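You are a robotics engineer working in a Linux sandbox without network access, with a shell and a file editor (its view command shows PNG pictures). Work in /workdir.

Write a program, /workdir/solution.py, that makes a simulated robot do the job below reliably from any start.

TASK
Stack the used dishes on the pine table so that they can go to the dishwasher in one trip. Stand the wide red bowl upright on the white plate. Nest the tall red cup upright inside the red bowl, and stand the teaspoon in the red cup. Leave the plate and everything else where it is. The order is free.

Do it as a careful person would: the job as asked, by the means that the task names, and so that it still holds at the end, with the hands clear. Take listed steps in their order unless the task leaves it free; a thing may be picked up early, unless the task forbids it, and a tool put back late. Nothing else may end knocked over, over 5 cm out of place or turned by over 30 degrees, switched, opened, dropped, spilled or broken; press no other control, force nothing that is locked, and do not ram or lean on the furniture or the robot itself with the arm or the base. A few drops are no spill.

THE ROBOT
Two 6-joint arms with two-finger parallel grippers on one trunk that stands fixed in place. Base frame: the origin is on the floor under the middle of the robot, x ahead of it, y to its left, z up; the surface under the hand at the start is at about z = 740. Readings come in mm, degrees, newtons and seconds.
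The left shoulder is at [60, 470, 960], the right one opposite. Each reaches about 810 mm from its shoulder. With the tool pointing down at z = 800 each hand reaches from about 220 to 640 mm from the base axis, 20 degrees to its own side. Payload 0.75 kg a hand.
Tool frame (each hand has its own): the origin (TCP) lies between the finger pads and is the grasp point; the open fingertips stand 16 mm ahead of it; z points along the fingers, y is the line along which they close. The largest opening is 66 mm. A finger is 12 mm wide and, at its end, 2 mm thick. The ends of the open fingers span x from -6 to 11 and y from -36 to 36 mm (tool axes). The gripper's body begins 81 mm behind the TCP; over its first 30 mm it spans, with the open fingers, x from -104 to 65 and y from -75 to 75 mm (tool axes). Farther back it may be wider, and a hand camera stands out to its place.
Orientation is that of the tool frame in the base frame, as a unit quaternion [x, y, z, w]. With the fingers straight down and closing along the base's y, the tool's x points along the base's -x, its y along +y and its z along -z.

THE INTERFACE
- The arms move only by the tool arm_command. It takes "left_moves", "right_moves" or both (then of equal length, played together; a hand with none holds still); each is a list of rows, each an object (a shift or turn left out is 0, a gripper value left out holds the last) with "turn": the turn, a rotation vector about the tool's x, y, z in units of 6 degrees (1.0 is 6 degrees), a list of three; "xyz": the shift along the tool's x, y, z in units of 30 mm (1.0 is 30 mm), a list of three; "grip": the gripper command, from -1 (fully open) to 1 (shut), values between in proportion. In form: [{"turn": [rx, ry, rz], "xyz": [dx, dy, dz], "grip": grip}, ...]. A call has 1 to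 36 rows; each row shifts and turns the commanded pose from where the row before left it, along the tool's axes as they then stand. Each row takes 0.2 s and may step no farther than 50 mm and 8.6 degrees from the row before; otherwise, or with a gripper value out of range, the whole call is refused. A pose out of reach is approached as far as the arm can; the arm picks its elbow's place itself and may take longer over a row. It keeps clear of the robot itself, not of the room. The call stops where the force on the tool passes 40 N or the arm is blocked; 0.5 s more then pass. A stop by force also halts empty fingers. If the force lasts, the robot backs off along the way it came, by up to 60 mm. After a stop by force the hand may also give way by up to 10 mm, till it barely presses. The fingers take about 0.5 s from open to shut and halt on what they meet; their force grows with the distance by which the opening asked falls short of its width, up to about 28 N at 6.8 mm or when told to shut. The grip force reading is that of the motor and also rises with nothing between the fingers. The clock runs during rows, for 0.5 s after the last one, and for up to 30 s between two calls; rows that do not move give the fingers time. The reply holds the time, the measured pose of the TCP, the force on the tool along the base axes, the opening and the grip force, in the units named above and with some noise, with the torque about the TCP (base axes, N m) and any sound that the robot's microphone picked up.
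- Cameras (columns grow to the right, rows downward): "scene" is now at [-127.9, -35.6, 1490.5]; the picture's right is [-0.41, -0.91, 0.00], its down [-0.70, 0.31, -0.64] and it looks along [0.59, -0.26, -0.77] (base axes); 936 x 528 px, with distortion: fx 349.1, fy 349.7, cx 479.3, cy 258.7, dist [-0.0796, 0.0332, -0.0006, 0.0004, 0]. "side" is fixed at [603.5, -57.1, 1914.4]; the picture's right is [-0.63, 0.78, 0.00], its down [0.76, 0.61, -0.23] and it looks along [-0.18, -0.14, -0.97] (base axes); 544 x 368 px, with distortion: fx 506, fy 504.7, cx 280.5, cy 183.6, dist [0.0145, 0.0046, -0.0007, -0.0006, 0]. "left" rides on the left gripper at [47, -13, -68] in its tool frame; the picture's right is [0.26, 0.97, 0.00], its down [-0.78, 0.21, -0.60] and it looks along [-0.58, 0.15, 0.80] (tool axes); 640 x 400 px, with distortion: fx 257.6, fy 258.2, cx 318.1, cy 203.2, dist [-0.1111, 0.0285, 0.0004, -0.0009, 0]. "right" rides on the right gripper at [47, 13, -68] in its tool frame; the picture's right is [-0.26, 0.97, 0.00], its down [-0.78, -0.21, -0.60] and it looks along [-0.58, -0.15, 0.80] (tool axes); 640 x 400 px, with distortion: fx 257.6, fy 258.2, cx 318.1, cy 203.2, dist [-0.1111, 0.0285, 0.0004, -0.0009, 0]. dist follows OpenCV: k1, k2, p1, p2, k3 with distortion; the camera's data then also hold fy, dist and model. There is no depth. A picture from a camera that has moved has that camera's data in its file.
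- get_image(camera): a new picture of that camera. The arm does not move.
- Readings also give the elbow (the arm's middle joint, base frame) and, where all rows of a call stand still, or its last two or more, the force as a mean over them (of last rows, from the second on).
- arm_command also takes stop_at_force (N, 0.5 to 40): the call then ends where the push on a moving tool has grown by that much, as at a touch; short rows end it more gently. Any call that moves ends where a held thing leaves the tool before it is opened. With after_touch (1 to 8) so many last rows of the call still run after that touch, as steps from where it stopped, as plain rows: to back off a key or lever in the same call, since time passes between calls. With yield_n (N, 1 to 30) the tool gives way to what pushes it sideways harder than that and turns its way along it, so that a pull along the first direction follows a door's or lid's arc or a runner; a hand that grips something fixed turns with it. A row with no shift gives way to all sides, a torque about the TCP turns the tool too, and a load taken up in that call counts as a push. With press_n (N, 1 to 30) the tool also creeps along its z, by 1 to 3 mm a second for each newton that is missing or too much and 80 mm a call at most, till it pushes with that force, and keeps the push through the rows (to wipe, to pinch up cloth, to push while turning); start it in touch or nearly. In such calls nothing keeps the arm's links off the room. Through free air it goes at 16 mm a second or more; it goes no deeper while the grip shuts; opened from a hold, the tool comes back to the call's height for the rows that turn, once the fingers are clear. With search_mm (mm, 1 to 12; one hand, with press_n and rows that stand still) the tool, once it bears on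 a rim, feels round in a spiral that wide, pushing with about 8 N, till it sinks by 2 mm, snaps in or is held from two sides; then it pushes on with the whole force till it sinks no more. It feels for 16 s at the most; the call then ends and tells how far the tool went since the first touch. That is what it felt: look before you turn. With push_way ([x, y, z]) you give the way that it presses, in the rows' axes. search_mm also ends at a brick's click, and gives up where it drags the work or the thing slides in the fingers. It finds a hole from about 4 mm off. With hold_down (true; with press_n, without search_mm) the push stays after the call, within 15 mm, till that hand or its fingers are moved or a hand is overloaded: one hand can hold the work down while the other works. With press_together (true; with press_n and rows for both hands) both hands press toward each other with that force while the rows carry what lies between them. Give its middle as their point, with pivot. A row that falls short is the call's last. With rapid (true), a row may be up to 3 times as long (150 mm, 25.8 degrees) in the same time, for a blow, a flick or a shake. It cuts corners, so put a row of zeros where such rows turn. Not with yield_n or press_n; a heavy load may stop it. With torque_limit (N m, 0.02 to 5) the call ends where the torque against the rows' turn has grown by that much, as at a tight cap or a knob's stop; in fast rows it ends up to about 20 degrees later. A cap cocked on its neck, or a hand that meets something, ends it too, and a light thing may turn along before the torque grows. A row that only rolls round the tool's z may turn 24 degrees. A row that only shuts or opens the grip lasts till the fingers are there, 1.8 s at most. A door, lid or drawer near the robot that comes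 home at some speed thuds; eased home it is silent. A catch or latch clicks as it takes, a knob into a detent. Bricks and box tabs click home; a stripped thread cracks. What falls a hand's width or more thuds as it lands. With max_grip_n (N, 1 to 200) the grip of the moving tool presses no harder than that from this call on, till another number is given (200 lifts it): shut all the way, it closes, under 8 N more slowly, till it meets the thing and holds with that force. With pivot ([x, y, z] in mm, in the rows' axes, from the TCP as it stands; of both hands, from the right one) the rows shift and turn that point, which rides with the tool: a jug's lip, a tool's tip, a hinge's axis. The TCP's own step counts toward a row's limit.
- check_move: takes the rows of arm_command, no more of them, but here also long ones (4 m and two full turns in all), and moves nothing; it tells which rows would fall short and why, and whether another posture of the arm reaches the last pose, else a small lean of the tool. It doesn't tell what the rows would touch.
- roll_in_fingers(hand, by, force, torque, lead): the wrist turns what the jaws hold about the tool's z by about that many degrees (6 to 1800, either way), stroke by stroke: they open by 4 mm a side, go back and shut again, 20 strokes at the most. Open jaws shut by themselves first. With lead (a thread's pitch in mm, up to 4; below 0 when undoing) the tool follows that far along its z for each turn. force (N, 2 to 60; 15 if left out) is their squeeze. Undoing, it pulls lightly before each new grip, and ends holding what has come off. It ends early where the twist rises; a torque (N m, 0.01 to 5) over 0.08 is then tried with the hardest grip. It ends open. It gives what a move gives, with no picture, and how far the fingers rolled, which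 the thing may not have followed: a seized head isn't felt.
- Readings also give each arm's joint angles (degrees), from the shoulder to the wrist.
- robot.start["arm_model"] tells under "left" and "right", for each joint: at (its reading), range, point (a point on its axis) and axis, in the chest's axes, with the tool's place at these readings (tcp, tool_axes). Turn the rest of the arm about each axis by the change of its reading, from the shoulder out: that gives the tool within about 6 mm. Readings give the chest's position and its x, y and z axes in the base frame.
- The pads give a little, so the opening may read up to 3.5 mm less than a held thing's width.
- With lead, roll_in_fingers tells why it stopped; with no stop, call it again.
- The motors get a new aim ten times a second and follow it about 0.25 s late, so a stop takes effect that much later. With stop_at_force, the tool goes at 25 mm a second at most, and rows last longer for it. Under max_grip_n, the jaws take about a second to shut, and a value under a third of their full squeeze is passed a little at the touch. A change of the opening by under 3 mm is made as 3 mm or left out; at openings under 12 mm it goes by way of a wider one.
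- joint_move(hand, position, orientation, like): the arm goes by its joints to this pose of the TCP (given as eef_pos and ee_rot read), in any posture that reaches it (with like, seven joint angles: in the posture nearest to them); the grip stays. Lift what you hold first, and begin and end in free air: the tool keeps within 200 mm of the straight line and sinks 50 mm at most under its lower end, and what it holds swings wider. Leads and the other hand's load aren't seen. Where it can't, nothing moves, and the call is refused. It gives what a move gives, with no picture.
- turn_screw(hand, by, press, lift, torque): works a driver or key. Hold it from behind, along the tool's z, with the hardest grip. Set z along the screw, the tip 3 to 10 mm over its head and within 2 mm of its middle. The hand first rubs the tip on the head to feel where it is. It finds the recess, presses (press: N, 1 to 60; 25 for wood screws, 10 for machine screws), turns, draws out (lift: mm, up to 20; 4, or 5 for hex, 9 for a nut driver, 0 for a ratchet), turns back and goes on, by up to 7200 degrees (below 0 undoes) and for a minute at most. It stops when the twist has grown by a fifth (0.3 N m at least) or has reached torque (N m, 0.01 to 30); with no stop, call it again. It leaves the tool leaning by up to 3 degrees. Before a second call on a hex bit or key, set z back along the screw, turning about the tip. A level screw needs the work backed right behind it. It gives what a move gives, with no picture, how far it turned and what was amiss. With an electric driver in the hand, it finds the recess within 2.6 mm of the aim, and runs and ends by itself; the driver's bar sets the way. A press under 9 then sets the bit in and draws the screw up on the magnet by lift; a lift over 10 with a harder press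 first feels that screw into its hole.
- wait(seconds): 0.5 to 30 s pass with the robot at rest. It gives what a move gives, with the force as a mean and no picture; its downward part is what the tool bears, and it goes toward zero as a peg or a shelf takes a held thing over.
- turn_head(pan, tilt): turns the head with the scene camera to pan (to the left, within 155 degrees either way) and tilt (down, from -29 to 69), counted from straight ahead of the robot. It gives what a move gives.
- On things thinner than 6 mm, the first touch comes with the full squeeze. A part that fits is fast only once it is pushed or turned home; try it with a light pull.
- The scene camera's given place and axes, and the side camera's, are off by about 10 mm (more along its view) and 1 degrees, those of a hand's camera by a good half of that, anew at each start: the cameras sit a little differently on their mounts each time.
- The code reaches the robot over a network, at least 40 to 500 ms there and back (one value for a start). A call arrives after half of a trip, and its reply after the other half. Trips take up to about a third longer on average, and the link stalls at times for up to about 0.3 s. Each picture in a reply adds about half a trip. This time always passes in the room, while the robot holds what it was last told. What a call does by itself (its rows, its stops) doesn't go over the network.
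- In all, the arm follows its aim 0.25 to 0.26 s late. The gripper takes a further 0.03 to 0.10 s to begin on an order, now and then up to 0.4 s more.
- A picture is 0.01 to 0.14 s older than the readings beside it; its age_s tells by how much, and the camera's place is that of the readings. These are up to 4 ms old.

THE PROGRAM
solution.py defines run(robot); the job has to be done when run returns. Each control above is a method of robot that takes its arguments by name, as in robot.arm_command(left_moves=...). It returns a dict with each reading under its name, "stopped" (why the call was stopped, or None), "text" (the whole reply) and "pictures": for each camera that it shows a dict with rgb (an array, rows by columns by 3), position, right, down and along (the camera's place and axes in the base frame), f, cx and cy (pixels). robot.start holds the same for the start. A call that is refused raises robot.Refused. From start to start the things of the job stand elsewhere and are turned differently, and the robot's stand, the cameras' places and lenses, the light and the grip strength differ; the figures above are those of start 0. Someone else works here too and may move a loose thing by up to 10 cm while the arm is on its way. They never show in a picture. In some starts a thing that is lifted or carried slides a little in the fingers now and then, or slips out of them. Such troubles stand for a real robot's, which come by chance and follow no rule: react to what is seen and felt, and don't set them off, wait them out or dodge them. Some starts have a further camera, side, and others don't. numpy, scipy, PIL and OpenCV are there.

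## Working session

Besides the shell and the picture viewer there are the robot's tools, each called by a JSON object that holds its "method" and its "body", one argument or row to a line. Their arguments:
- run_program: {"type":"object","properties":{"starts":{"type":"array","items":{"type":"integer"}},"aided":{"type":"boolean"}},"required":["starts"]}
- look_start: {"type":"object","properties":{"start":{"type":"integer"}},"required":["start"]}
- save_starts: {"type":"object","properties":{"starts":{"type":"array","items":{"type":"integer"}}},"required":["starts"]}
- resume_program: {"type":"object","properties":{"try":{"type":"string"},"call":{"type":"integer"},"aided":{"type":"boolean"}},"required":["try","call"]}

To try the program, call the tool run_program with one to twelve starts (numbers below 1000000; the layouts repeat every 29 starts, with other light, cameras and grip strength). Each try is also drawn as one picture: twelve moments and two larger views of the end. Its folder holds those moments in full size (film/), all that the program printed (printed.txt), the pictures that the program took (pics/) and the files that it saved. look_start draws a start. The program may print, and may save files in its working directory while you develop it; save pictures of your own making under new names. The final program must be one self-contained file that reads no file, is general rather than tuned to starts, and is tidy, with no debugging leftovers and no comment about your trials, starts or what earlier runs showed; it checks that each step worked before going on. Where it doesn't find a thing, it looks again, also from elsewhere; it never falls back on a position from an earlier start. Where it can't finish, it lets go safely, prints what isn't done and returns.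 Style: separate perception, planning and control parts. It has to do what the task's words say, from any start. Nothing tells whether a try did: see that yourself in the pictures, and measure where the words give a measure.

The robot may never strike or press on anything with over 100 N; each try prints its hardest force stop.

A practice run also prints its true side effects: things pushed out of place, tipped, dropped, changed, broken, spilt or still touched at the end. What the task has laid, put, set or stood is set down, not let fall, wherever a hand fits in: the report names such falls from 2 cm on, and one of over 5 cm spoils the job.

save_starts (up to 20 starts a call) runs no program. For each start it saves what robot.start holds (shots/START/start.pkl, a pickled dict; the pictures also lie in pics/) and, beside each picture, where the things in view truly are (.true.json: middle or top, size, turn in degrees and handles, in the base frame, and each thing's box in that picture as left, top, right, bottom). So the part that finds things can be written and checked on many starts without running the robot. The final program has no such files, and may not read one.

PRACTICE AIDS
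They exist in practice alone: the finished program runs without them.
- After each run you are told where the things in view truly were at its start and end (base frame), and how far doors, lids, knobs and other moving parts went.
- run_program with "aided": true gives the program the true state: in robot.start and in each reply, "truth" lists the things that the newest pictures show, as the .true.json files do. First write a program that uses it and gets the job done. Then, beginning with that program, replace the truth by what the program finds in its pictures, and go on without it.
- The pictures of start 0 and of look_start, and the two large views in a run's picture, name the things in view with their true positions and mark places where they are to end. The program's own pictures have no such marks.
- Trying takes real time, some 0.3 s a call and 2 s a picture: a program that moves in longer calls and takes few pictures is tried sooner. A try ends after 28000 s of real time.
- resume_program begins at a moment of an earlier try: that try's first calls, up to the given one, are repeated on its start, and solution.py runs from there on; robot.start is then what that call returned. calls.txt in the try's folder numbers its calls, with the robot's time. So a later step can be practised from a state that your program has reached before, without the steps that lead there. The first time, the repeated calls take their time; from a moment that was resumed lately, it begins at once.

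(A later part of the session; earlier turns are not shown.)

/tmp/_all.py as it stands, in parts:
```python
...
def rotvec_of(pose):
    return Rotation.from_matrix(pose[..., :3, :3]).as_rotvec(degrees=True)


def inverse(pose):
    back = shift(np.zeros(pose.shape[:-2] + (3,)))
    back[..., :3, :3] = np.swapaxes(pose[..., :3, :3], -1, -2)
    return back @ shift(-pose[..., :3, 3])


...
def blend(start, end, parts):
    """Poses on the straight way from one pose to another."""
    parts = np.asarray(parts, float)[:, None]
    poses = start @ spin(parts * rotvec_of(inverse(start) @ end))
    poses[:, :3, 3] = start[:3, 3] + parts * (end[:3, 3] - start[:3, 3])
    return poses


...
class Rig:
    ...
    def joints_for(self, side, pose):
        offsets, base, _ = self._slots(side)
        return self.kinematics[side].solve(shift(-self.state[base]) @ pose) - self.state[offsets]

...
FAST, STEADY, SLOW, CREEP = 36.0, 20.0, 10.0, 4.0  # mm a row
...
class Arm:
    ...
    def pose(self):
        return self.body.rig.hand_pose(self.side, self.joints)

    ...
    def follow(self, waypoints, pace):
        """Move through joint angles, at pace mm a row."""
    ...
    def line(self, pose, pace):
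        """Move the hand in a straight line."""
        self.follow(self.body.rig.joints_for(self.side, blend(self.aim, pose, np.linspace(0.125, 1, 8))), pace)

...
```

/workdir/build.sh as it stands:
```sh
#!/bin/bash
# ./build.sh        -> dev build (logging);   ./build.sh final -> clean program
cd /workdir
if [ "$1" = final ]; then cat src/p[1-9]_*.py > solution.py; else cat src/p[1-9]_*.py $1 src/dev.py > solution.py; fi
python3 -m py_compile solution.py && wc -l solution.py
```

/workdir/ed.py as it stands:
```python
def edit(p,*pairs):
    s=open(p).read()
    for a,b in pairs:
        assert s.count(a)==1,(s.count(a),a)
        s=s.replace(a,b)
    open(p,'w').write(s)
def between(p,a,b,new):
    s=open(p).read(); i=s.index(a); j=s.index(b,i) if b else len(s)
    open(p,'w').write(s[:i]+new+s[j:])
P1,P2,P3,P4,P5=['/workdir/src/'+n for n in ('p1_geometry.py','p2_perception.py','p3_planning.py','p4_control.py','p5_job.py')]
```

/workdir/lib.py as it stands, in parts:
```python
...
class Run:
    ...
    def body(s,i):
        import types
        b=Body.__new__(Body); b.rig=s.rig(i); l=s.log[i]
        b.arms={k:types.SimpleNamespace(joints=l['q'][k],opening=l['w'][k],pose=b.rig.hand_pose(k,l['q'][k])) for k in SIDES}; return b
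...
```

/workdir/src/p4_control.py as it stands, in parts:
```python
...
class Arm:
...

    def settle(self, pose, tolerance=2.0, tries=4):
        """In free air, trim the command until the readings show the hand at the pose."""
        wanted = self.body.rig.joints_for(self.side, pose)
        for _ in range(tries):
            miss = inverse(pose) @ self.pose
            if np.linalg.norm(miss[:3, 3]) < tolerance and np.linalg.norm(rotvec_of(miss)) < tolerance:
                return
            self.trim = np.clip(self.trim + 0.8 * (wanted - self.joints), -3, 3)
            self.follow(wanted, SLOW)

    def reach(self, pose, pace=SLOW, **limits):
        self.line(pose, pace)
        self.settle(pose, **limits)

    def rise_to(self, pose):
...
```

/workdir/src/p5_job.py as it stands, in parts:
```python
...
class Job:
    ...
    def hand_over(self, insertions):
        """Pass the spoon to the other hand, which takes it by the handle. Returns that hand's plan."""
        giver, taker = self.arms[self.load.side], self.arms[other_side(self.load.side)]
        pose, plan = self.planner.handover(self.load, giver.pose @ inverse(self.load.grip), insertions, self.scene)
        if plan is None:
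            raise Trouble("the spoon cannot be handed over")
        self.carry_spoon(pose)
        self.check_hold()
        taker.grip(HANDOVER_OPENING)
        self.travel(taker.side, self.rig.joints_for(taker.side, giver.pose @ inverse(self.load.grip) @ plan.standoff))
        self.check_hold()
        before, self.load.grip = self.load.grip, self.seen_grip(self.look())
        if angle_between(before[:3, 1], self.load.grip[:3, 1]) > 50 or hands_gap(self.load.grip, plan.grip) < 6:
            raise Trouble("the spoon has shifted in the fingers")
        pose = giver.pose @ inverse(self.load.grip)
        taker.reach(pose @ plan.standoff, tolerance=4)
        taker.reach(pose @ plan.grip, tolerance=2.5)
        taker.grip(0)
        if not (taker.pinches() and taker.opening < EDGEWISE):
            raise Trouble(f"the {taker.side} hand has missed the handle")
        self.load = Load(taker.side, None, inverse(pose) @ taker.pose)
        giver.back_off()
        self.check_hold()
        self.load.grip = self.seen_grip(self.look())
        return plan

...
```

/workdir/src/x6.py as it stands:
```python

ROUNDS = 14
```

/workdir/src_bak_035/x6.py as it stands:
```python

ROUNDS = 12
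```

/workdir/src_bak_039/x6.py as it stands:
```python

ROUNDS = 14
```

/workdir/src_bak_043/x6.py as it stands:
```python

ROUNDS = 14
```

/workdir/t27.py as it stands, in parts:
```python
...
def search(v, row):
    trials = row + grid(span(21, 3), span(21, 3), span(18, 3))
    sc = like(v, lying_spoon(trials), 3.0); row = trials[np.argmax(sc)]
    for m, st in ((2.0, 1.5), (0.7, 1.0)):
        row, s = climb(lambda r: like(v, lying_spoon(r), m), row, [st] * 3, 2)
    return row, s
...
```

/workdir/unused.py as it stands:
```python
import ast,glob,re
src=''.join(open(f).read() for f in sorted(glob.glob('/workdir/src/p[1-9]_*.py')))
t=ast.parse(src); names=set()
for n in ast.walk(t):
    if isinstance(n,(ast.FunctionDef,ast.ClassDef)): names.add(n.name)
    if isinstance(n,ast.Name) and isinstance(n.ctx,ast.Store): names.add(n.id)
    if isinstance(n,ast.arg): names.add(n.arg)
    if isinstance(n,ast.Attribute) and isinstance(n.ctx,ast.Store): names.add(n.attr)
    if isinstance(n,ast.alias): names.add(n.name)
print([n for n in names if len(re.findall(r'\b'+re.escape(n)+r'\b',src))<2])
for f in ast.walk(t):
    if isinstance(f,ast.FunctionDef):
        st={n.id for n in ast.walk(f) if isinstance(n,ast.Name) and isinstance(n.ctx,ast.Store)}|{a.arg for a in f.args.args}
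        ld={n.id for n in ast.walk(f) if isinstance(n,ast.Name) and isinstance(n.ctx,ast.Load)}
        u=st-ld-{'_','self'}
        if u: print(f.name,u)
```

```bash
cd /workdir && cat > t70.py <<'EOF'
import glob,re,numpy as np
np.set_printoptions(suppress=True,precision=1,linewidth=200)
rows=[]
for f in sorted(glob.glob('runs/0[34]*/out.txt')):
    L=open(f).read().split('\n')
    for i,l in enumerate(L):
        if l.endswith('hand_over'):
            seq=[];j=i+1;on=False
            while j<len(L) and 'grip 0' not in L[j] and 'TROUBLE' not in L[j]:
                if '   held' in L[j]: on=True
                m=re.search(r'([lr]) pace\d+ at \[(.*?)\] off \[(.*?)\]',L[j])
                if m and on: seq.append((m.group(1),np.array(m.group(2).split(),float),np.array(m.group(3).split(),float)))
                j+=1
            if len(seq)<2 or 'grip 0' not in L[j]: continue
            aims=[p-o for _,p,o in seq]
            k=[k for k in range(1,len(seq)) if np.linalg.norm(aims[k]-aims[k-1])>50]
            if not k: continue
            s,p,o=seq[k[-1]]
            d=aims[k[-1]]-aims[k[-1]-1]; d/=np.linalg.norm(d)
            lat=o-d*(o@d)
            sh=np.array([60,470 if s=='l' else -470,960])
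            rows.append((np.linalg.norm(lat),f.split('/')[1],s,aims[k[-1]],o,np.linalg.norm(aims[k[-1]]-sh),k[-1],len(seq)-k[-1],seq[-1][2],L[j].split('->')[1].split()[0]))
rows.sort(key=lambda r:-r[0])
print(len(rows),np.percentile([r[0] for r in rows],[50,75,90,95]))
for r in rows[:25]: print(f'{r[0]:.1f}',*r[1:5],f'{r[5]:.0f}',*r[6:])
EOF
python3 t70.py
```

```text
63 [ 3.9  6.8 12.7 17. ]
31.3 044_start175 r [320.8 237.  926.1] [ 0.8 -1.5 32.6] 754 5 3 [1.  0.1 2.1] 0.0
20.6 038_start139 r [284.  217.3 925.7] [-0.5 -1.3 22.7] 724 3 3 [-0.1  0.1  0.2] 1.7
19.9 044_start175 r [543.   13.2 973.6] [-0.9 -2.4 25. ] 683 5 4 [0.4 0.7 1.1] 1.5
17.0 042_start39 l [499.9  22.7 898.6] [ 0.9 -0.3 20.7] 630 3 5 [ 1.4 -0.6  2. ] 7.6
16.8 032_start119 r [261.3 181.3 962.7] [-1.4 -2.3 25.1] 682 2 5 [-3.6  1.1 -0.9] 0.0
15.3 042_start39 l [505.5 -53.9 962.2] [-2.3  3.3 20.8] 688 5 3 [-0.2 -1.  -0.7] 1.3
13.0 044_start173 r [286.1 218.4 938.6] [-1.4  0.3 14. ] 725 2 3 [ 1.7 -0.2 -0.5] 1.5
11.5 038_start140 r [304.2  49.8 886.2] [-4.5  1.2 17.4] 579 3 3 [ 1.   0.3 -1.5] 1.9
11.4 038_start145 r [316.1 -80.3 948.7] [-0.  -1.8 13.3] 466 2 3 [-1.1  0.5 -0. ] 1.6
10.0 041_start39 r [356.  129.2 937.5] [-4.  -1.8 18.7] 669 3 3 [1.1 0.3 2.1] 1.5
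9.2 042_start47 r [351.4  -3.  924.1] [ 2.5 -1.8  9.7] 552 3 3 [1.1 0.8 1.7] 1.5
8.9 035_start134 r [349.9  -5.4 924. ] [-4.1 -1.7  9.3] 549 2 2 [-2.2  0.6  0.3] 1.8
7.5 035_start130 r [488.7 125.9 925.6] [-4.5  1.3 -6. ] 735 3 2 [ 0.3  0.2 -1.7] 1.6
7.4 041_start31 r [310.9 135.  926.2] [-3.  -4.5 -5.1] 656 1 2 [-1.7 -0.4 -0.9] 1.5
7.4 032_start125 r [345.6  55.2 887.8] [-3.8 -3.6 -5.3] 602 2 3 [-0.3 -0.6 -1.6] 1.5
7.0 044_start176 r [287.1  49.9 936.6] [-3.3 -4.6 -4.2] 568 1 2 [-0.8  0.2 -1. ] 1.6
6.6 038_start162 r [307.   52.5 874.5] [-4.6 -2.9 -4.3] 584 2 2 [-0.7  0.3 -0.5] 1.6
6.5 035_start137 r [347.4  95.8 876.2] [-5.3 -1.9 -3.8] 640 4 2 [-1.2  0.3 -1.9] 1.4
6.3 042_start47 r [443.6 -36.4 872.1] [-1.2 -2.2 11.8] 586 5 2 [ 0.2 -0.2  1.3] 1.8
5.8 032_start114 r [410.9 -30.  886.8] [-2.2 -5.1 -2.5] 568 1 2 [ 0.5 -0.1 -0.1] 1.6
5.7 032_start121 r [454.1 -31.  880.4] [-2.1 -4.8 -2.8] 595 1 2 [-0.2 -0.7 -1.1] 1.4
5.4 044_start170 r [306.   92.6 877. ] [ 2.4 -3.8 -4. ] 620 3 4 [-0.3  1.8  0.4] 1.6
5.4 038_start141 r [356.5  37.2 930.7] [ 0.1 -2.1  6.3] 588 1 2 [ 0.3 -0.4  0.7] 1.4
5.1 031_start71 r [323.9 -99.  958. ] [-3.3 -4.6 -1.2] 455 1 2 [-0.5 -1.2 -0.2] 1.8
5.0 044_start172 r [449.9 -10.3 874.2] [-3.7 -3.1 -2.6] 609 1 2 [-0.1 -1.6 -0.6] 1.3
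```

```bash
cd /workdir && cat > t71.py <<'EOF'
import glob,re,numpy as np
np.set_printoptions(suppress=True,precision=1,linewidth=200)
def moves(L,i,stop):
    seq=[];j=i+1
    while j<len(L) and not any(s in L[j] for s in stop):
        m=re.search(r'([lr]) pace(\d+) at \[(.*?)\] off \[(.*?)\]',L[j])
        if m: seq.append((m.group(1),np.array(m.group(3).split(),float),np.array(m.group(4).split(),float),int(m.group(2))))
        j+=1
    return seq,j
for word,stop in (('take_dish',('grip 0','TROUBLE')),('stand_spoon',('grip 16','TROUBLE')),('take_spoon',('touch','TROUBLE'))):
    rows=[]
    for f in sorted(glob.glob('runs/0[34]*/out.txt')):
        L=open(f).read().split('\n')
        for i,l in enumerate(L):
            if '] '+word in l:
                seq,j=moves(L,i,stop)
                if len(seq)<2 or j>=len(L) or 'TROUBLE' in L[j]: continue
                aims=[p-o for _,p,o,_ in seq]
                k=[k for k in range(1,len(seq)) if np.linalg.norm(aims[k]-aims[k-1])>25 and seq[k][3]==10]
                if not k: continue
                s,p,o,_=seq[k[-1]]
                d=aims[k[-1]]-aims[k[-1]-1]; d/=np.linalg.norm(d)
                lat=o-d*(o@d)
                rows.append((np.linalg.norm(lat),f.split('/')[1],l[:26],s,aims[k[-1]],o,f'along {o@d:.1f}',k[-1],len(seq)-k[-1],seq[-1][2]))
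    rows.sort(key=lambda r:-r[0])
    print(word,len(rows),np.percentile([r[0] for r in rows],[50,75,90,95]),'along',np.percentile([float(r[6].split()[1]) for r in rows],[0,5,50,95,100]))
    for r in rows[:8]: print(f'{r[0]:.1f}',*r[1:])
EOF
python3 t71.py
```

```text
take_dish 176 [2.3 4.1 5.8 6.8] along [-22.6  -8.2  -3.7   1.1   3.5]
11.0 036_start3 [  76.8] take_dish bowl l [546.9  91.1 813. ] [ 0.7 -2.3 18.9] along -15.6 5 5 [ 0.2  0.4 -1.3]
9.5 040_start31 [  34.3] take_dish bowl r [ 535.3 -103.7  813. ] [-6.1 -3.9 -6.3] along -1.1 4 2 [-0.4 -0.1 -1.5]
8.4 032_start121 [  34.0] take_dish bowl r [ 523.2 -133.2  813. ] [-6.2 -3.4 -5.1] along 2.3 4 2 [-1.9 -0.4 -1.7]
8.2 041_start34 [  36.2] take_dish bowl r [ 528.1 -135.9  813. ] [-2.7 -4.9 -6.9] along 3.5 4 2 [ 2.  -0.7 -1.7]
7.6 036_start2 [  76.0] take_dish bowl r [ 538.1 -102.7  813. ] [-6.9 -2.7 -2.1] along -1.4 2 2 [ 1.2  0.6 -0.2]
7.0 032_start114 [  31.8] take_dish bowl r [ 567.6 -160.8  813. ] [-6.1 -3.5 -1.3] along -1.6 4 2 [ 0.2 -0.9 -0.1]
6.9 043_start84 [  39.5] take_dish bowl r [ 658.4 -124.   817.5] [-5.   4.  -2.6] along -0.7 4 2 [-0.2 -0.1 -0.8]
6.8 044_start167 [  33.5] take_dish bowl r [ 564.2 -118.9  813. ] [-5.5 -0.1 -4.2] along 1.1 4 2 [-0.1  0.4 -0.8]
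stand_spoon 57 [2.4 3.4 3.9 4.3] along [-32.6 -27.4 -13.8  -5.4  -1.9]
6.8 038_start141 [ 183.2] stand_spoon r [ 319.3 -133.4  926.7] [ 4.8  4.7 21. ] along -21.0 5 4 [-0.3  0.4  0.3]
6.0 031_start71 [ 178.0] stand_spoon r [483.4  13.8 933.7] [ 2.2  3.3 32.9] along -32.6 5 5 [ 0.3 -1.  -0.3]
4.7 044_start172 [ 210.0] stand_spoon r [ 310.6 -182.6  925.1] [ 3.7  3.1 16. ] along -16.0 5 6 [0.3 0.3 0.7]
4.2 038_start144 [ 200.4] stand_spoon r [329.6  46.6 919.7] [3.6 3.1 9. ] along -9.3 3 3 [ 1.5 -0.6  0.2]
4.1 032_start115 [ 205.4] stand_spoon r [312.2  27.3 929.3] [ 1.3  2.5 19.4] along -19.2 3 4 [ 0.3 -1.6 -1. ]
4.0 035_start130 [ 248.0] stand_spoon r [334.4  63.7 927.5] [ 1.4  3.3 27.6] along -27.5 4 4 [-0.7 -0.   0.2]
3.9 032_start122 [ 287.7] stand_spoon r [ 284.3 -199.6  921.9] [ 2.1  3.4 14.6] along -14.6 3 4 [ 0.5 -0.9  0.3]
3.8 038_start149 [ 264.4] stand_spoon r [ 334.2 -158.5  919.2] [-2.5  3.8 14.6] along -14.8 3 4 [1.5 0.5 0.1]
take_spoon 101 [2.6 4.7 5.5 6.9] along [-17.5 -13.8  -4.2  -0.7   3.3]
7.9 044_start169 [ 127.4] take_spoon l [345.4  47.2 770. ] [7.8 2.9 5.5] along -6.0 1 4 [-0.1  1.3 -2.4]
7.7 044_start176 [ 138.7] take_spoon l [283.1  70.4 771.9] [ 4.6 -7.2 12.8] along -13.3 1 4 [-1.8 -1.3  1.1]
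7.5 036_start1 [  34.5] take_spoon l [300.5 298.3 770. ] [ 7.3 -3.8  9.5] along -10.1 1 3 [ 1.2 -0.8  0.9]
7.4 040_start31 [ 217.0] take_spoon l [281.7  64.5 768.3] [ 1.4 -7.8 16.1] along -16.3 1 4 [-1.2  1.9 -0.1]
7.2 038_start145 [ 131.5] take_spoon l [277.  -42.1 770. ] [-1.  -8.5 16.9] along -17.5 1 6 [ 0.1  1.6 -2. ]
6.9 044_start177 [ 154.4] take_spoon l [315.4 225.9 770. ] [ 3.8 -5.6 10.6] along -10.5 1 3 [ 2.4 -0.1  1.7]
6.5 035_start128 [ 125.8] take_spoon l [487.6  45.9 772.2] [3.1 5.8 2.6] along -2.8 1 3 [ 1.  -0.1  1.1]
6.3 032_start126 [ 128.6] take_spoon l [365.2 143.2 771. ] [ 5.5 -4.7 13.3] along -13.8 1 4 [-0.7  0.2 -0. ]
```

```bash
cd /workdir && cat > e1.py <<'EOF'
from ed import *
edit(P4,('''    def settle(self, pose, tolerance=2.0, tries=4):
        """In free air, trim the command until the readings show the hand at the pose."""
        wanted = self.body.rig.joints_for(self.side, pose)
        for _ in range(tries):
            miss = inverse(pose) @ self.pose
            if np.linalg.norm(miss[:3, 3]) < tolerance and np.linalg.norm(rotvec_of(miss)) < tolerance:
                return
            self.trim = np.clip(self.trim + 0.8 * (wanted - self.joints), -3, 3)
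            self.follow(wanted, SLOW)

    def reach(self, pose, pace=SLOW, **limits):
        self.line(pose, pace)
        self.settle(pose, **limits)
''','''    def move_on(self, wanted, onward):
        """Go on to other joint angles, making up for the lag behind those that were wanted."""
        self.trim = np.clip(self.trim + 0.8 * (wanted - self.joints), -3, 3)
        self.follow(onward, SLOW)

    def settle(self, pose, tolerance=2.0, tries=4):
        """In free air, trim the command until the readings show the hand at the pose."""
        wanted = self.body.rig.joints_for(self.side, pose)
        for _ in range(tries):
            miss = inverse(pose) @ self.pose
            if np.linalg.norm(miss[:3, 3]) < tolerance and np.linalg.norm(rotvec_of(miss)) < tolerance:
                return
            self.move_on(wanted, wanted)

    def reach(self, pose, pace=SLOW, **limits):
        self.line(pose, pace)
        self.settle(pose, **limits)

    def close_in(self, standoff, pose, **limits):
        """Keep closely to a straight line. The lag depends on the direction, so it is measured on the way."""
        stops = blend(standoff, pose, [0.2, 0.4, 0.55, 0.75, 1])
        self.line(standoff, SLOW)
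        self.line(stops[0], SLOW)
        joints = self.body.rig.joints_for(self.side, stops)
        for wanted, onward in zip(joints, joints[1:]):
            self.move_on(wanted, onward)
        self.settle(pose, **limits)
'''))
edit(P5,('''        taker.reach(pose @ plan.standoff, tolerance=4)
        taker.reach(pose @ plan.grip, tolerance=2.5)
''','''        taker.close_in(pose @ plan.standoff, pose @ plan.grip, tolerance=2.5)
'''))
EOF
python3 e1.py && ./build.sh src/x6.py
```

```text
2303 solution.py
```

{"method": "run_program", "body": {
  "starts": [175,139,119],
  "aided": true
}}

```text
start 175: the program ran to its end; ended at 317 s after 225 calls; force stops 0; side effects: none; picture: runs/045_start175/film.png
truly, at the start (base frame, mm): red bowl middle [632.0, 217.0, 785.0], turned -43.0 degrees; side plate middle [328.0, 75.0, 750.0], turned 107.0 degrees; red cup middle [478.0, -157.0, 813.0], turned -155.0 degrees; teaspoon middle [297.0, 295.0, 747.0], turned 36.0 degrees
truly, at the end (base frame, mm): red bowl middle [328.0, 73.0, 791.0], turned -84.0 degrees; side plate middle [328.0, 75.0, 750.0], turned 107.0 degrees; red cup middle [328.0, 72.0, 840.0], turned -153.0 degrees; teaspoon middle [341.0, 65.0, 839.0], turned 142.0 degrees
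Done: the bowl is on the plate, the cup in the bowl and the spoon in the cup.

start 139: the program ran to its end; ended at 257 s after 194 calls; force stops 0; side effects: none; picture: runs/045_start139/film.png
truly, at the start (base frame, mm): red bowl middle [682.0, 143.0, 785.0], turned 12.0 degrees; side plate middle [328.0, 15.0, 750.0], turned -80.0 degrees; red cup middle [526.0, -266.0, 813.0], turned 61.0 degrees; teaspoon middle [385.0, 245.0, 747.0], turned -103.0 degrees
truly, at the end (base frame, mm): red bowl middle [329.0, 9.0, 791.0], turned -37.0 degrees; side plate middle [328.0, 15.0, 750.0], turned -80.0 degrees; red cup middle [328.0, 9.0, 840.0], turned 60.0 degrees; teaspoon middle [314.0, 22.0, 839.0], turned -23.0 degrees
Trying again: the bowl has moved
Done: the bowl is on the plate, the cup in the bowl and the spoon in the cup.

start 119: the program ran to its end; ended at 224 s after 179 calls; force stops 0; side effects: none; picture: runs/045_start119/film.png
truly, at the start (base frame, mm): red bowl middle [587.0, 52.0, 785.0], turned 122.0 degrees; side plate middle [287.0, 4.0, 750.0], turned -162.0 degrees; red cup middle [497.0, -200.0, 813.0], turned 109.0 degrees; teaspoon middle [319.0, 227.0, 747.0], turned -10.0 degrees
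truly, at the end (base frame, mm): red bowl middle [289.0, 0.0, 791.0], turned 78.0 degrees; side plate middle [287.0, 4.0, 750.0], turned -162.0 degrees; red cup middle [289.0, 0.0, 840.0], turned 100.0 degrees; teaspoon middle [287.0, 16.0, 839.0], turned -61.0 degrees
Done: the bowl is on the plate, the cup in the bowl and the spoon in the cup.
```

```bash
cd /workdir && for s in 175 139 119; do echo == $s; awk '/hand_over/{on=1} on&&/   held/{h=1} on&&h&&/pace|grip 0/{print} on&&h&&/grip 0/{on=0;h=0}' runs/045_start$s/out.txt | cut -c1-130; done
```

```text
== 175
[ 248.9]       r pace10 at [274.1 183.9 944.9] off [-3.4  0.3 -2.7] 0.6deg F [0.8, 8.2, 2.5] w 39.8
[ 250.0]       r pace10 at [282.9 191.3 940.6] off [-3.7 -2.8 -3.1] 0.8deg F [-6.3, -18.8, 3.4] w 39.8
[ 251.2]       r pace10 at [296.3 204.2 939.5] off [ 0.6 -0.4 -0.3] 0.1deg F [-5.4, -18.5, 4.4] w 39.8
[ 252.3]       r pace10 at [302.2 213.3 935.9] off [-0.2  0.9 -1. ] 0.1deg F [-6.0, -21.1, 4.0] w 39.8
[ 253.7]       r pace10 at [311.6 223.7 933.1] off [0.1 0.7 0.1] 0.2deg F [-6.7, -21.6, 5.9] w 39.8
[ 254.8]       r pace10 at [323.  234.5 927.1] off [ 0.2 -1.5 -1. ] 0.4deg F [-7.3, -21.6, 5.2] w 39.8
[ 256.0]    right grip 0 -> 1.5 23.5 [323.2 235.1 928. ] F [-4.9, -17.9, 6.7]
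== 139
[ 198.7]       r pace10 at [243.1 165.5 957.6] off [1.8 0.2 8.8] 0.7deg F [-0.5, -5.4, 3.0] w 39.6
[ 199.7]       r pace10 at [248.  175.4 954.1] off [-1.8 -0.7  9.8] 1.0deg F [-3.8, -15.3, 4.2] w 39.6
[ 200.8]       r pace10 at [259.3 187.  940.8] off [0.9 0.2 0.9] 0.4deg F [-5.3, -17.3, 2.6] w 39.6
[ 201.8]       r pace10 at [264.4 195.  938.4] off [-0.3  0.3  1.9] 0.1deg F [-5.5, -18.1, 4.2] w 39.6
[ 202.9]       r pace10 at [273.5 205.2 931.9] off [ 0.3 -0.3 -0.1] 0.3deg F [-4.9, -17.2, 5.6] w 39.6
[ 204.0]       r pace10 at [283.1 219.3 926.7] off [-0.8  0.4  0.2] 0.3deg F [-5.5, -18.9, 5.5] w 39.6
[ 205.0]    right grip 0 -> 1.7 23.2 [284.5 220.1 926.5] F [-4.8, -15.8, 6.7]
== 119
[ 164.1]       r pace10 at [228.6 139.1 987.7] off [-1.8 -2.5  9.3] 1.2deg F [-3.8, -22.1, -3.0] w 39.9
[ 165.1]       r pace10 at [234.7 147.1 976.3] off [-1.5 -3.4  7.6] 0.7deg F [-4.5, -21.5, -0.6] w 39.9
[ 166.4]       r pace10 at [240.7 160.1 961.8] off [-1.2  0.5  2.8] 0.3deg F [-3.8, -23.8, -2.8] w 39.9
[ 167.4]       r pace10 at [246.7 165.  951.8] off [ 0.5 -1.2  0.1] 0.2deg F [-5.4, -21.5, -0.3] w 39.9
[ 168.5]       r pace10 at [252.6 175.4 941. ] off [ 0.6  0.2 -1. ] 0.1deg F [-4.2, -24.2, -0.3] w 39.9
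[ 169.6]       r pace10 at [258.8 187.3 930.9] off [-0.4  0.9  1. ] 0.4deg F [-5.7, -26.6, -1.6] w 39.9
[ 170.6]    right grip 0 -> 1.8 26.5 [257.3 187.6 928.4] F [-6.3, -29.1, 0.4]
```

```bash
cd /workdir && cp -r src src_bak_045 && ./build.sh final && awk 'length>120' solution.py; python3 unused.py; grep -nE "truth|open\(|pickle|start [0-9]|debug|TODO" solution.py
```

```text
2231 solution.py
['numpy', 'run']
```

{"method": "run_program", "body": {
  "starts": [1000]
}}

```text
start 1000: the program ran to its end; ended at 249 s after 179 calls; force stops 0; side effects: none; picture: runs/046_start1000/film.png
truly, at the start (base frame, mm): red bowl middle [651.0, 154.0, 785.0], turned 88.0 degrees; side plate middle [321.0, 52.0, 750.0], turned 170.0 degrees; red cup middle [577.0, -198.0, 813.0], turned 86.0 degrees; teaspoon middle [391.0, 343.0, 747.0], turned -81.0 degrees
truly, at the end (base frame, mm): red bowl middle [323.0, 47.0, 791.0], turned 45.0 degrees; side plate middle [321.0, 52.0, 750.0], turned 170.0 degrees; red cup middle [323.0, 47.0, 840.0], turned 85.0 degrees; teaspoon middle [320.0, 38.0, 838.0], turned 92.0 degrees
Done: the bowl is on the plate, the cup in the bowl and the spoon in the cup.
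```

View /workdir/runs/046_start1000/film.png

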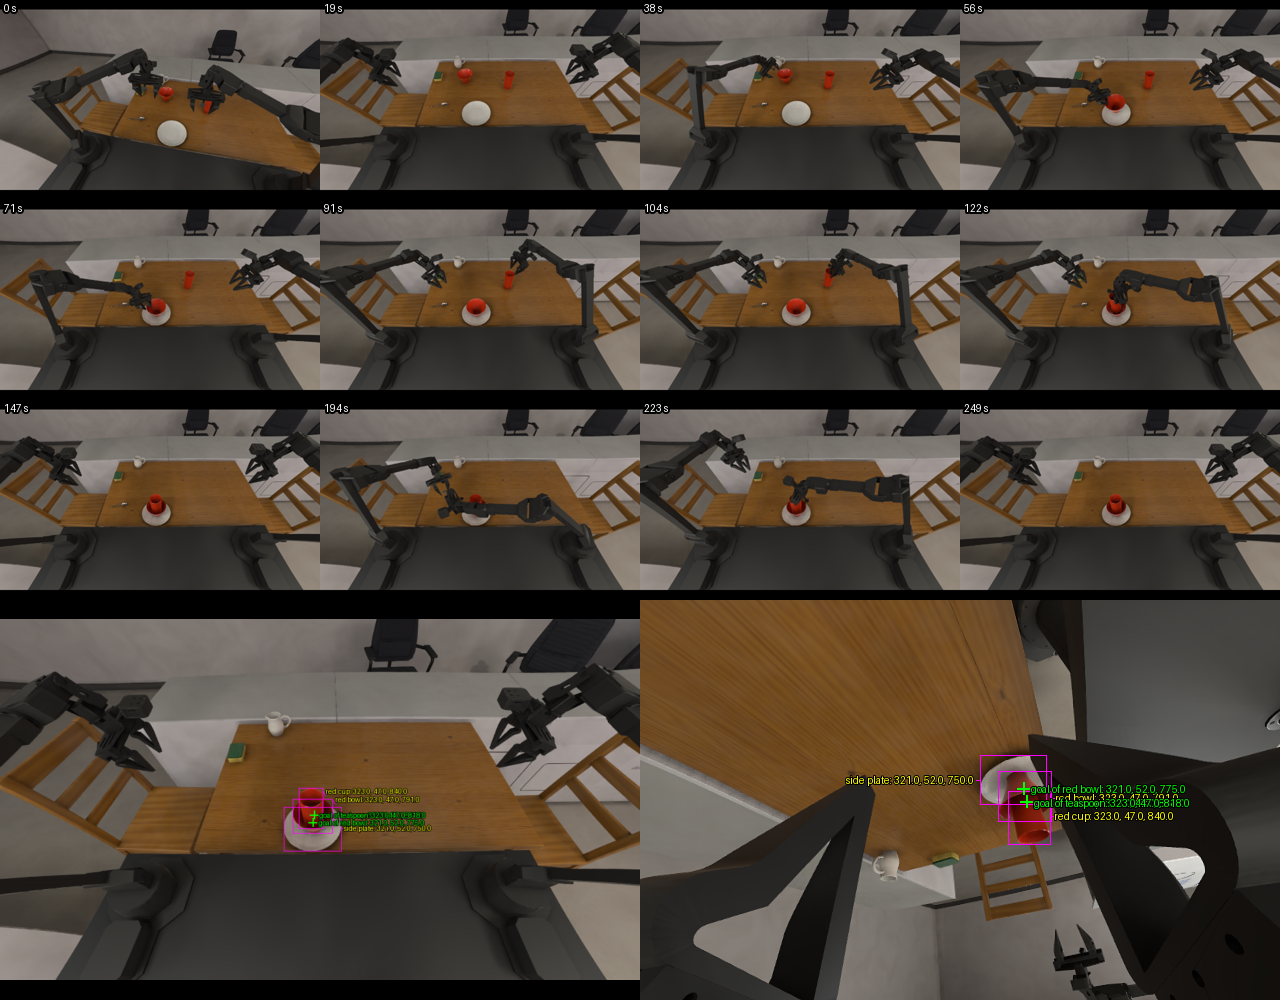

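{"method": "run_program", "body": {
  "starts": [1001,1002,1003,1004,1005,1006,1007,1008,1009,1010,1011,1012]
}}

```text
start 1001: the program ran to its end; ended at 280 s after 225 calls; force stops 0; side effects: none; picture: runs/047_start1001/film.png
truly, at the start (base frame, mm): red bowl middle [620.0, -105.0, 785.0], turned 158.0 degrees; side plate middle [335.0, -316.0, 750.0], turned -176.0 degrees; red cup middle [652.0, -294.0, 813.0], turned 133.0 degrees; teaspoon middle [477.0, 43.0, 747.0], turned 148.0 degrees
truly, at the end (base frame, mm): red bowl middle [336.0, -317.0, 791.0], turned -150.0 degrees; side plate middle [335.0, -316.0, 750.0], turned -176.0 degrees; red cup middle [336.0, -317.0, 840.0], turned 174.0 degrees; teaspoon middle [337.0, -309.0, 838.0], turned -75.0 degrees
Done: the bowl is on the plate, the cup in the bowl and the spoon in the cup.

start 1002: the program ran to its end; ended at 286 s after 189 calls; force stops 0; side effects: none; picture: runs/047_start1002/film.png
truly, at the start (base frame, mm): red bowl middle [566.0, 231.0, 785.0], turned -179.0 degrees; side plate middle [390.0, 18.0, 750.0], turned -92.0 degrees; red cup middle [587.0, -166.0, 813.0], turned 78.0 degrees; teaspoon middle [424.0, 257.0, 747.0], turned -79.0 degrees
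truly, at the end (base frame, mm): red bowl middle [393.0, 13.0, 791.0], turned 167.0 degrees; side plate middle [390.0, 18.0, 750.0], turned -92.0 degrees; red cup middle [392.0, 13.0, 840.0], turned 79.0 degrees; teaspoon middle [403.0, 4.0, 839.0], turned 133.0 degrees
Done: the bowl is on the plate, the cup in the bowl and the spoon in the cup.

start 1003: the program ran to its end; ended at 247 s after 193 calls; force stops 0; side effects: none; picture: runs/047_start1003/film.png
truly, at the start (base frame, mm): red bowl middle [548.0, 65.0, 785.0], turned -91.0 degrees; side plate middle [324.0, -196.0, 750.0], turned -99.0 degrees; red cup middle [611.0, -190.0, 813.0], turned 166.0 degrees; teaspoon middle [312.0, 53.0, 747.0], turned -135.0 degrees
truly, at the end (base frame, mm): red bowl middle [324.0, -198.0, 791.0], turned -163.0 degrees; side plate middle [324.0, -196.0, 750.0], turned -99.0 degrees; red cup middle [323.0, -199.0, 840.0], turned 164.0 degrees; teaspoon middle [318.0, -214.0, 838.0], turned 28.0 degrees
Trying again: the bowl has moved
Done: the bowl is on the plate, the cup in the bowl and the spoon in the cup.

start 1004: the program ran to its end; ended at 223 s after 168 calls; force stops 0; side effects: none; picture: runs/047_start1004/film.png
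truly, at the start (base frame, mm): red bowl middle [580.0, -147.0, 785.0], turned 132.0 degrees; side plate middle [321.0, -305.0, 750.0], turned 94.0 degrees; red cup middle [501.0, -423.0, 813.0], turned -155.0 degrees; teaspoon middle [363.0, 46.0, 747.0], turned 42.0 degrees
truly, at the end (base frame, mm): red bowl middle [322.0, -306.0, 791.0], turned 79.0 degrees; side plate middle [321.0, -305.0, 750.0], turned 94.0 degrees; red cup middle [322.0, -306.0, 840.0], turned -154.0 degrees; teaspoon middle [334.0, -302.0, 839.0], turned -134.0 degrees
Done: the bowl is on the plate, the cup in the bowl and the spoon in the cup.

start 1005: the program ran to its end; ended at 222 s after 175 calls; force stops 0; side effects: none; picture: runs/047_start1005/film.png
truly, at the start (base frame, mm): red bowl middle [582.0, 22.0, 785.0], turned -4.0 degrees; side plate middle [326.0, -108.0, 750.0], turned -103.0 degrees; red cup middle [509.0, -256.0, 813.0], turned 84.0 degrees; teaspoon middle [305.0, 106.0, 747.0], turned 33.0 degrees
truly, at the end (base frame, mm): red bowl middle [328.0, -112.0, 791.0], turned -6.0 degrees; side plate middle [326.0, -108.0, 750.0], turned -103.0 degrees; red cup middle [327.0, -112.0, 840.0], turned 82.0 degrees; teaspoon middle [324.0, -126.0, 839.0], turned 48.0 degrees
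Done: the bowl is on the plate, the cup in the bowl and the spoon in the cup.

start 1006: the program ran to its end; ended at 355 s after 223 calls; force stops 0; side effects: none; picture: runs/047_start1006/film.png
truly, at the start (base frame, mm): red bowl middle [571.0, 42.0, 785.0], turned -9.0 degrees; side plate middle [370.0, 48.0, 750.0], turned 180.0 degrees; red cup middle [497.0, -130.0, 813.0], turned -37.0 degrees; teaspoon middle [294.0, 286.0, 747.0], turned 110.0 degrees
truly, at the end (base frame, mm): red bowl middle [371.0, 51.0, 791.0], turned -8.0 degrees; side plate middle [370.0, 48.0, 750.0], turned -180.0 degrees; red cup middle [370.0, 49.0, 839.0], turned -11.0 degrees; teaspoon middle [370.0, 36.0, 838.0], turned 64.0 degrees
Trying again: the left arm stopped: stopped in row 5 (left hand): the held thing left the tool; the commanded pose is now the measured one
Done: the bowl is on the plate, the cup in the bowl and the spoon in the cup.

start 1007: the program ran to its end; ended at 210 s after 170 calls; force stops 0; side effects: none; picture: runs/047_start1007/film.png
truly, at the start (base frame, mm): red bowl middle [511.0, 194.0, 785.0], turned 97.0 degrees; side plate middle [308.0, -82.0, 750.0], turned 92.0 degrees; red cup middle [530.0, -212.0, 813.0], turned -180.0 degrees; teaspoon middle [372.0, 199.0, 747.0], turned 109.0 degrees
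truly, at the end (base frame, mm): red bowl middle [308.0, -85.0, 791.0], turned 104.0 degrees; side plate middle [308.0, -82.0, 750.0], turned 92.0 degrees; red cup middle [309.0, -85.0, 840.0], turned 179.0 degrees; teaspoon middle [312.0, -100.0, 839.0], turned 92.0 degrees
Done: the bowl is on the plate, the cup in the bowl and the spoon in the cup.

start 1008: the program ran to its end; ended at 242 s after 179 calls; force stops 0; side effects: none; picture: runs/047_start1008/film.png
truly, at the start (base frame, mm): red bowl middle [618.0, -104.0, 785.0], turned -46.0 degrees; side plate middle [333.0, -64.0, 750.0], turned -99.0 degrees; red cup middle [611.0, -294.0, 813.0], turned -34.0 degrees; teaspoon middle [337.0, 155.0, 747.0], turned 123.0 degrees
truly, at the end (base frame, mm): red bowl middle [333.0, -62.0, 791.0], turned 27.0 degrees; side plate middle [333.0, -64.0, 750.0], turned -99.0 degrees; red cup middle [334.0, -62.0, 840.0], turned -37.0 degrees; teaspoon middle [340.0, -76.0, 839.0], turned 113.0 degrees
Done: the bowl is on the plate, the cup in the bowl and the spoon in the cup.

start 1009: the program ran to its end; ended at 278 s after 173 calls; force stops 0; side effects: none; picture: runs/047_start1009/film.png
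truly, at the start (base frame, mm): red bowl middle [682.0, 143.0, 785.0], turned 12.0 degrees; side plate middle [328.0, 15.0, 750.0], turned -80.0 degrees; red cup middle [526.0, -266.0, 813.0], turned 61.0 degrees; teaspoon middle [385.0, 245.0, 747.0], turned -103.0 degrees
truly, at the end (base frame, mm): red bowl middle [332.0, 11.0, 791.0], turned -5.0 degrees; side plate middle [328.0, 15.0, 750.0], turned -80.0 degrees; red cup middle [332.0, 11.0, 840.0], turned 62.0 degrees; teaspoon middle [347.0, 11.0, 838.0], turned 155.0 degrees
Done: the bowl is on the plate, the cup in the bowl and the spoon in the cup.

start 1010: the program ran to its end; ended at 219 s after 181 calls; force stops 0; side effects: none; picture: runs/047_start1010/film.png
truly, at the start (base frame, mm): red bowl middle [573.0, -15.0, 785.0], turned -145.0 degrees; side plate middle [330.0, -209.0, 750.0], turned 14.0 degrees; red cup middle [531.0, -254.0, 813.0], turned -170.0 degrees; teaspoon middle [349.0, 47.0, 747.0], turned -88.0 degrees
truly, at the end (base frame, mm): red bowl middle [332.0, -208.0, 791.0], turned -100.0 degrees; side plate middle [330.0, -209.0, 750.0], turned 14.0 degrees; red cup middle [330.0, -208.0, 839.0], turned -174.0 degrees; teaspoon middle [335.0, -219.0, 839.0], turned 118.0 degrees
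Done: the bowl is on the plate, the cup in the bowl and the spoon in the cup.

start 1011: the program ran to its end; ended at 210 s after 188 calls; force stops 0; side effects: none; picture: runs/047_start1011/film.png
truly, at the start (base frame, mm): red bowl middle [539.0, 102.0, 785.0], turned -172.0 degrees; side plate middle [312.0, -131.0, 750.0], turned -91.0 degrees; red cup middle [491.0, -141.0, 813.0], turned -30.0 degrees; teaspoon middle [322.0, 79.0, 747.0], turned 89.0 degrees
truly, at the end (base frame, mm): red bowl middle [312.0, -134.0, 791.0], turned -175.0 degrees; side plate middle [312.0, -131.0, 750.0], turned -91.0 degrees; red cup middle [313.0, -136.0, 839.0], turned -26.0 degrees; teaspoon middle [316.0, -150.0, 839.0], turned 103.0 degrees
Done: the bowl is on the plate, the cup in the bowl and the spoon in the cup.

start 1012: the program ran to its end; ended at 255 s after 197 calls; force stops 0; side effects: none; picture: runs/047_start1012/film.png
truly, at the start (base frame, mm): red bowl middle [694.0, -168.0, 785.0], turned -7.0 degrees; side plate middle [429.0, -20.0, 750.0], turned -145.0 degrees; red cup middle [558.0, -289.0, 813.0], turned -6.0 degrees; teaspoon middle [670.0, 214.0, 747.0], turned 95.0 degrees
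truly, at the end (base frame, mm): red bowl middle [432.0, -17.0, 791.0], turned 2.0 degrees; side plate middle [429.0, -20.0, 750.0], turned -145.0 degrees; red cup middle [432.0, -16.0, 840.0], turned -8.0 degrees; teaspoon middle [444.0, -7.0, 839.0], turned -131.0 degrees
Done: the bowl is on the plate, the cup in the bowl and the spoon in the cup.
```

{"method": "run_program", "body": {
  "starts": [1013,1014,1015,1016,1017,1018,1019,1020,1021,1022,1023,1024]
}}

```text
start 1013: the program ran to its end; ended at 222 s after 169 calls; force stops 0; side effects: none; picture: runs/048_start1013/film.png
truly, at the start (base frame, mm): red bowl middle [593.0, -115.0, 785.0], turned -1.0 degrees; side plate middle [309.0, -184.0, 750.0], turned -90.0 degrees; red cup middle [442.0, -392.0, 813.0], turned 66.0 degrees; teaspoon middle [353.0, 57.0, 747.0], turned 59.0 degrees
truly, at the end (base frame, mm): red bowl middle [309.0, -184.0, 791.0], turned 42.0 degrees; side plate middle [309.0, -184.0, 750.0], turned -90.0 degrees; red cup middle [309.0, -184.0, 840.0], turned 64.0 degrees; teaspoon middle [317.0, -197.0, 839.0], turned 120.0 degrees
Done: the bowl is on the plate, the cup in the bowl and the spoon in the cup.

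start 1014: the program ran to its end; ended at 226 s after 186 calls; force stops 0; side effects: none; picture: runs/048_start1014/film.png
truly, at the start (base frame, mm): red bowl middle [617.0, 172.0, 785.0], turned -137.0 degrees; side plate middle [312.0, 38.0, 750.0], turned 88.0 degrees; red cup middle [541.0, -93.0, 813.0], turned -37.0 degrees; teaspoon middle [272.0, 359.0, 747.0], turned -88.0 degrees; sponge middle [655.0, 360.0, 756.0]
truly, at the end (base frame, mm): red bowl middle [313.0, 35.0, 791.0], turned -178.0 degrees; side plate middle [312.0, 38.0, 750.0], turned 88.0 degrees; red cup middle [313.0, 33.0, 840.0], turned -32.0 degrees; teaspoon middle [321.0, 37.0, 838.0], turned -157.0 degrees
Done: the bowl is on the plate, the cup in the bowl and the spoon in the cup.

start 1015: the program ran to its end; ended at 218 s after 189 calls; force stops 0; side effects: none; picture: runs/048_start1015/film.png
truly, at the start (base frame, mm): red bowl middle [544.0, -100.0, 785.0], turned -105.0 degrees; side plate middle [333.0, -312.0, 750.0], turned -75.0 degrees; red cup middle [590.0, -322.0, 813.0], turned -136.0 degrees; teaspoon middle [269.0, -46.0, 747.0], turned -169.0 degrees
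truly, at the end (base frame, mm): red bowl middle [329.0, -310.0, 791.0], turned -60.0 degrees; side plate middle [333.0, -312.0, 750.0], turned -75.0 degrees; red cup middle [329.0, -311.0, 840.0], turned -138.0 degrees; teaspoon middle [316.0, -321.0, 838.0], turned 13.0 degrees
Trying again: the spoon does not lie as it seemed to
Done: the bowl is on the plate, the cup in the bowl and the spoon in the cup.

start 1016: the program ran to its end; ended at 290 s after 223 calls; force stops 0; side effects: none; picture: runs/048_start1016/film.png
truly, at the start (base frame, mm): red bowl middle [632.0, 217.0, 785.0], turned -43.0 degrees; side plate middle [328.0, 75.0, 750.0], turned 107.0 degrees; red cup middle [478.0, -157.0, 813.0], turned -155.0 degrees; teaspoon middle [297.0, 295.0, 747.0], turned 36.0 degrees
truly, at the end (base frame, mm): red bowl middle [331.0, 71.0, 791.0], turned -82.0 degrees; side plate middle [328.0, 75.0, 750.0], turned 107.0 degrees; red cup middle [332.0, 71.0, 839.0], turned -133.0 degrees; teaspoon middle [346.0, 65.0, 838.0], turned 129.0 degrees
Done: the bowl is on the plate, the cup in the bowl and the spoon in the cup.

start 1017: the program ran to its end; ended at 318 s after 218 calls; force stops 0; side effects: none; picture: runs/048_start1017/film.png
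truly, at the start (base frame, mm): red bowl middle [587.0, -100.0, 785.0], turned -85.0 degrees; side plate middle [320.0, -115.0, 750.0], turned -180.0 degrees; red cup middle [499.0, -239.0, 813.0], turned 36.0 degrees; teaspoon middle [277.0, 72.0, 747.0], turned 88.0 degrees
truly, at the end (base frame, mm): red bowl middle [321.0, -114.0, 791.0], turned -132.0 degrees; side plate middle [320.0, -115.0, 750.0], turned -180.0 degrees; red cup middle [320.0, -116.0, 840.0], turned 50.0 degrees; teaspoon middle [313.0, -134.0, 839.0], turned 24.0 degrees
Trying again: the right hand has missed the handle
Done: the bowl is on the plate, the cup in the bowl and the spoon in the cup.

start 1018: the program ran to its end; ended at 317 s after 186 calls; force stops 0; side effects: none; picture: runs/048_start1018/film.png
truly, at the start (base frame, mm): red bowl middle [587.0, 52.0, 785.0], turned 122.0 degrees; side plate middle [287.0, 4.0, 750.0], turned -162.0 degrees; red cup middle [497.0, -200.0, 813.0], turned 109.0 degrees; teaspoon middle [319.0, 227.0, 747.0], turned -10.0 degrees
truly, at the end (base frame, mm): red bowl middle [289.0, 1.0, 791.0], turned 97.0 degrees; side plate middle [287.0, 4.0, 750.0], turned -162.0 degrees; red cup middle [289.0, 2.0, 840.0], turned 111.0 degrees; teaspoon middle [284.0, 18.0, 839.0], turned -36.0 degrees
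Trying again: the spoon does not lie as it seemed to
Done: the bowl is on the plate, the cup in the bowl and the spoon in the cup.

start 1019: the program ran to its end; ended at 290 s after 183 calls; force stops 0; side effects: none; picture: runs/048_start1019/film.png
truly, at the start (base frame, mm): red bowl middle [489.0, 107.0, 785.0], turned 139.0 degrees; side plate middle [331.0, -159.0, 750.0], turned 99.0 degrees; red cup middle [629.0, -206.0, 813.0], turned 81.0 degrees; teaspoon middle [325.0, 164.0, 747.0], turned 133.0 degrees
truly, at the end (base frame, mm): red bowl middle [330.0, -162.0, 791.0], turned 138.0 degrees; side plate middle [331.0, -159.0, 750.0], turned 99.0 degrees; red cup middle [330.0, -162.0, 840.0], turned 84.0 degrees; teaspoon middle [343.0, -166.0, 839.0], turned 171.0 degrees
Done: the bowl is on the plate, the cup in the bowl and the spoon in the cup.

start 1020: the program ran to its end; ended at 230 s after 177 calls; force stops 0; side effects: none; picture: runs/048_start1020/film.png
truly, at the start (base frame, mm): red bowl middle [531.0, -80.0, 785.0], turned 25.0 degrees; side plate middle [317.0, -145.0, 750.0], turned -86.0 degrees; red cup middle [481.0, -330.0, 813.0], turned -36.0 degrees; teaspoon middle [484.0, 187.0, 747.0], turned 12.0 degrees
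truly, at the end (base frame, mm): red bowl middle [324.0, -140.0, 791.0], turned 38.0 degrees; side plate middle [317.0, -145.0, 750.0], turned -86.0 degrees; red cup middle [325.0, -141.0, 840.0], turned -37.0 degrees; teaspoon middle [326.0, -156.0, 839.0], turned 86.0 degrees
Done: the bowl is on the plate, the cup in the bowl and the spoon in the cup.

start 1021: the program ran to its end; ended at 217 s after 189 calls; force stops 0; side effects: none; picture: runs/048_start1021/film.png
truly, at the start (base frame, mm): red bowl middle [540.0, 51.0, 785.0], turned -143.0 degrees; side plate middle [288.0, -202.0, 750.0], turned 105.0 degrees; red cup middle [485.0, -192.0, 813.0], turned -59.0 degrees; teaspoon middle [276.0, 181.0, 747.0], turned -159.0 degrees
truly, at the end (base frame, mm): red bowl middle [291.0, -207.0, 791.0], turned -142.0 degrees; side plate middle [288.0, -202.0, 750.0], turned 105.0 degrees; red cup middle [291.0, -207.0, 840.0], turned -58.0 degrees; teaspoon middle [296.0, -198.0, 839.0], turned -102.0 degrees
Done: the bowl is on the plate, the cup in the bowl and the spoon in the cup.

start 1022: the program ran to its end; ended at 279 s after 176 calls; force stops 0; side effects: none; picture: runs/048_start1022/film.png
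truly, at the start (base frame, mm): red bowl middle [589.0, -18.0, 785.0], turned -56.0 degrees; side plate middle [330.0, -145.0, 750.0], turned 85.0 degrees; red cup middle [524.0, -364.0, 813.0], turned -60.0 degrees; teaspoon middle [320.0, 210.0, 747.0], turned -62.0 degrees
truly, at the end (base frame, mm): red bowl middle [330.0, -146.0, 791.0], turned -5.0 degrees; side plate middle [330.0, -145.0, 750.0], turned 85.0 degrees; red cup middle [330.0, -145.0, 840.0], turned -67.0 degrees; teaspoon middle [326.0, -160.0, 839.0], turned 62.0 degrees
Done: the bowl is on the plate, the cup in the bowl and the spoon in the cup.

start 1023: the program ran to its end; ended at 258 s after 178 calls; force stops 0; side effects: none; picture: runs/048_start1023/film.png
truly, at the start (base frame, mm): red bowl middle [613.0, 156.0, 785.0], turned -160.0 degrees; side plate middle [361.0, -16.0, 750.0], turned -95.0 degrees; red cup middle [592.0, -277.0, 813.0], turned 63.0 degrees; teaspoon middle [349.0, 278.0, 747.0], turned 18.0 degrees
truly, at the end (base frame, mm): red bowl middle [366.0, -19.0, 791.0], turned -173.0 degrees; side plate middle [361.0, -16.0, 750.0], turned -95.0 degrees; red cup middle [366.0, -19.0, 840.0], turned 69.0 degrees; teaspoon middle [383.0, -18.0, 838.0], turned 154.0 degrees
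Trying again: the spoon does not lie as it seemed to
Done: the bowl is on the plate, the cup in the bowl and the spoon in the cup.

start 1024: the program ran to its end; ended at 282 s after 225 calls; force stops 0; side effects: none; picture: runs/048_start1024/film.png
truly, at the start (base frame, mm): red bowl middle [572.0, -128.0, 785.0], turned 157.0 degrees; side plate middle [323.0, -171.0, 750.0], turned -37.0 degrees; red cup middle [341.0, -381.0, 813.0], turned -107.0 degrees; teaspoon middle [310.0, 73.0, 747.0], turned -143.0 degrees
truly, at the end (base frame, mm): red bowl middle [324.0, -172.0, 791.0], turned -149.0 degrees; side plate middle [323.0, -171.0, 750.0], turned -37.0 degrees; red cup middle [324.0, -172.0, 840.0], turned -105.0 degrees; teaspoon middle [337.0, -177.0, 839.0], turned 169.0 degrees
Trying again: the right hand has missed the handle
Done: the bowl is on the plate, the cup in the bowl and the spoon in the cup.
```

```bash
cd /workdir; grep -n -i -B6 -A14 "left the tool" runs/047_start1006/calls.txt | cut -c1-170 | head -50; head -5 runs/047_start1006/calls.txt | cut -c1-200; ls runs/047_start1006/pics | head -20; ls runs/047_start1006/film
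```

```text
1 3.5 s arm_command
2 6.8 s arm_command
3 8.3 s turn_head
4 8.8 s get_image
5 9.7 s get_image
000_left.json
000_left.png
000_right.json
000_right.png
000_scene.json
000_scene.png
000_side.json
000_side.png
005_scene.json
005_scene.png
006_left.json
006_left.png
009_left.json
009_left.png
011_left.json
011_left.png
014_right.json
014_right.png
017_right.json
017_right.png
00_0s.png
01_35s.png
02_51s.png
03_73s.png
04_101s.png
05_121s.png
06_154s.png
07_181s.png
08_239s.png
09_295s.png
10_326s.png
11_355s.png
```

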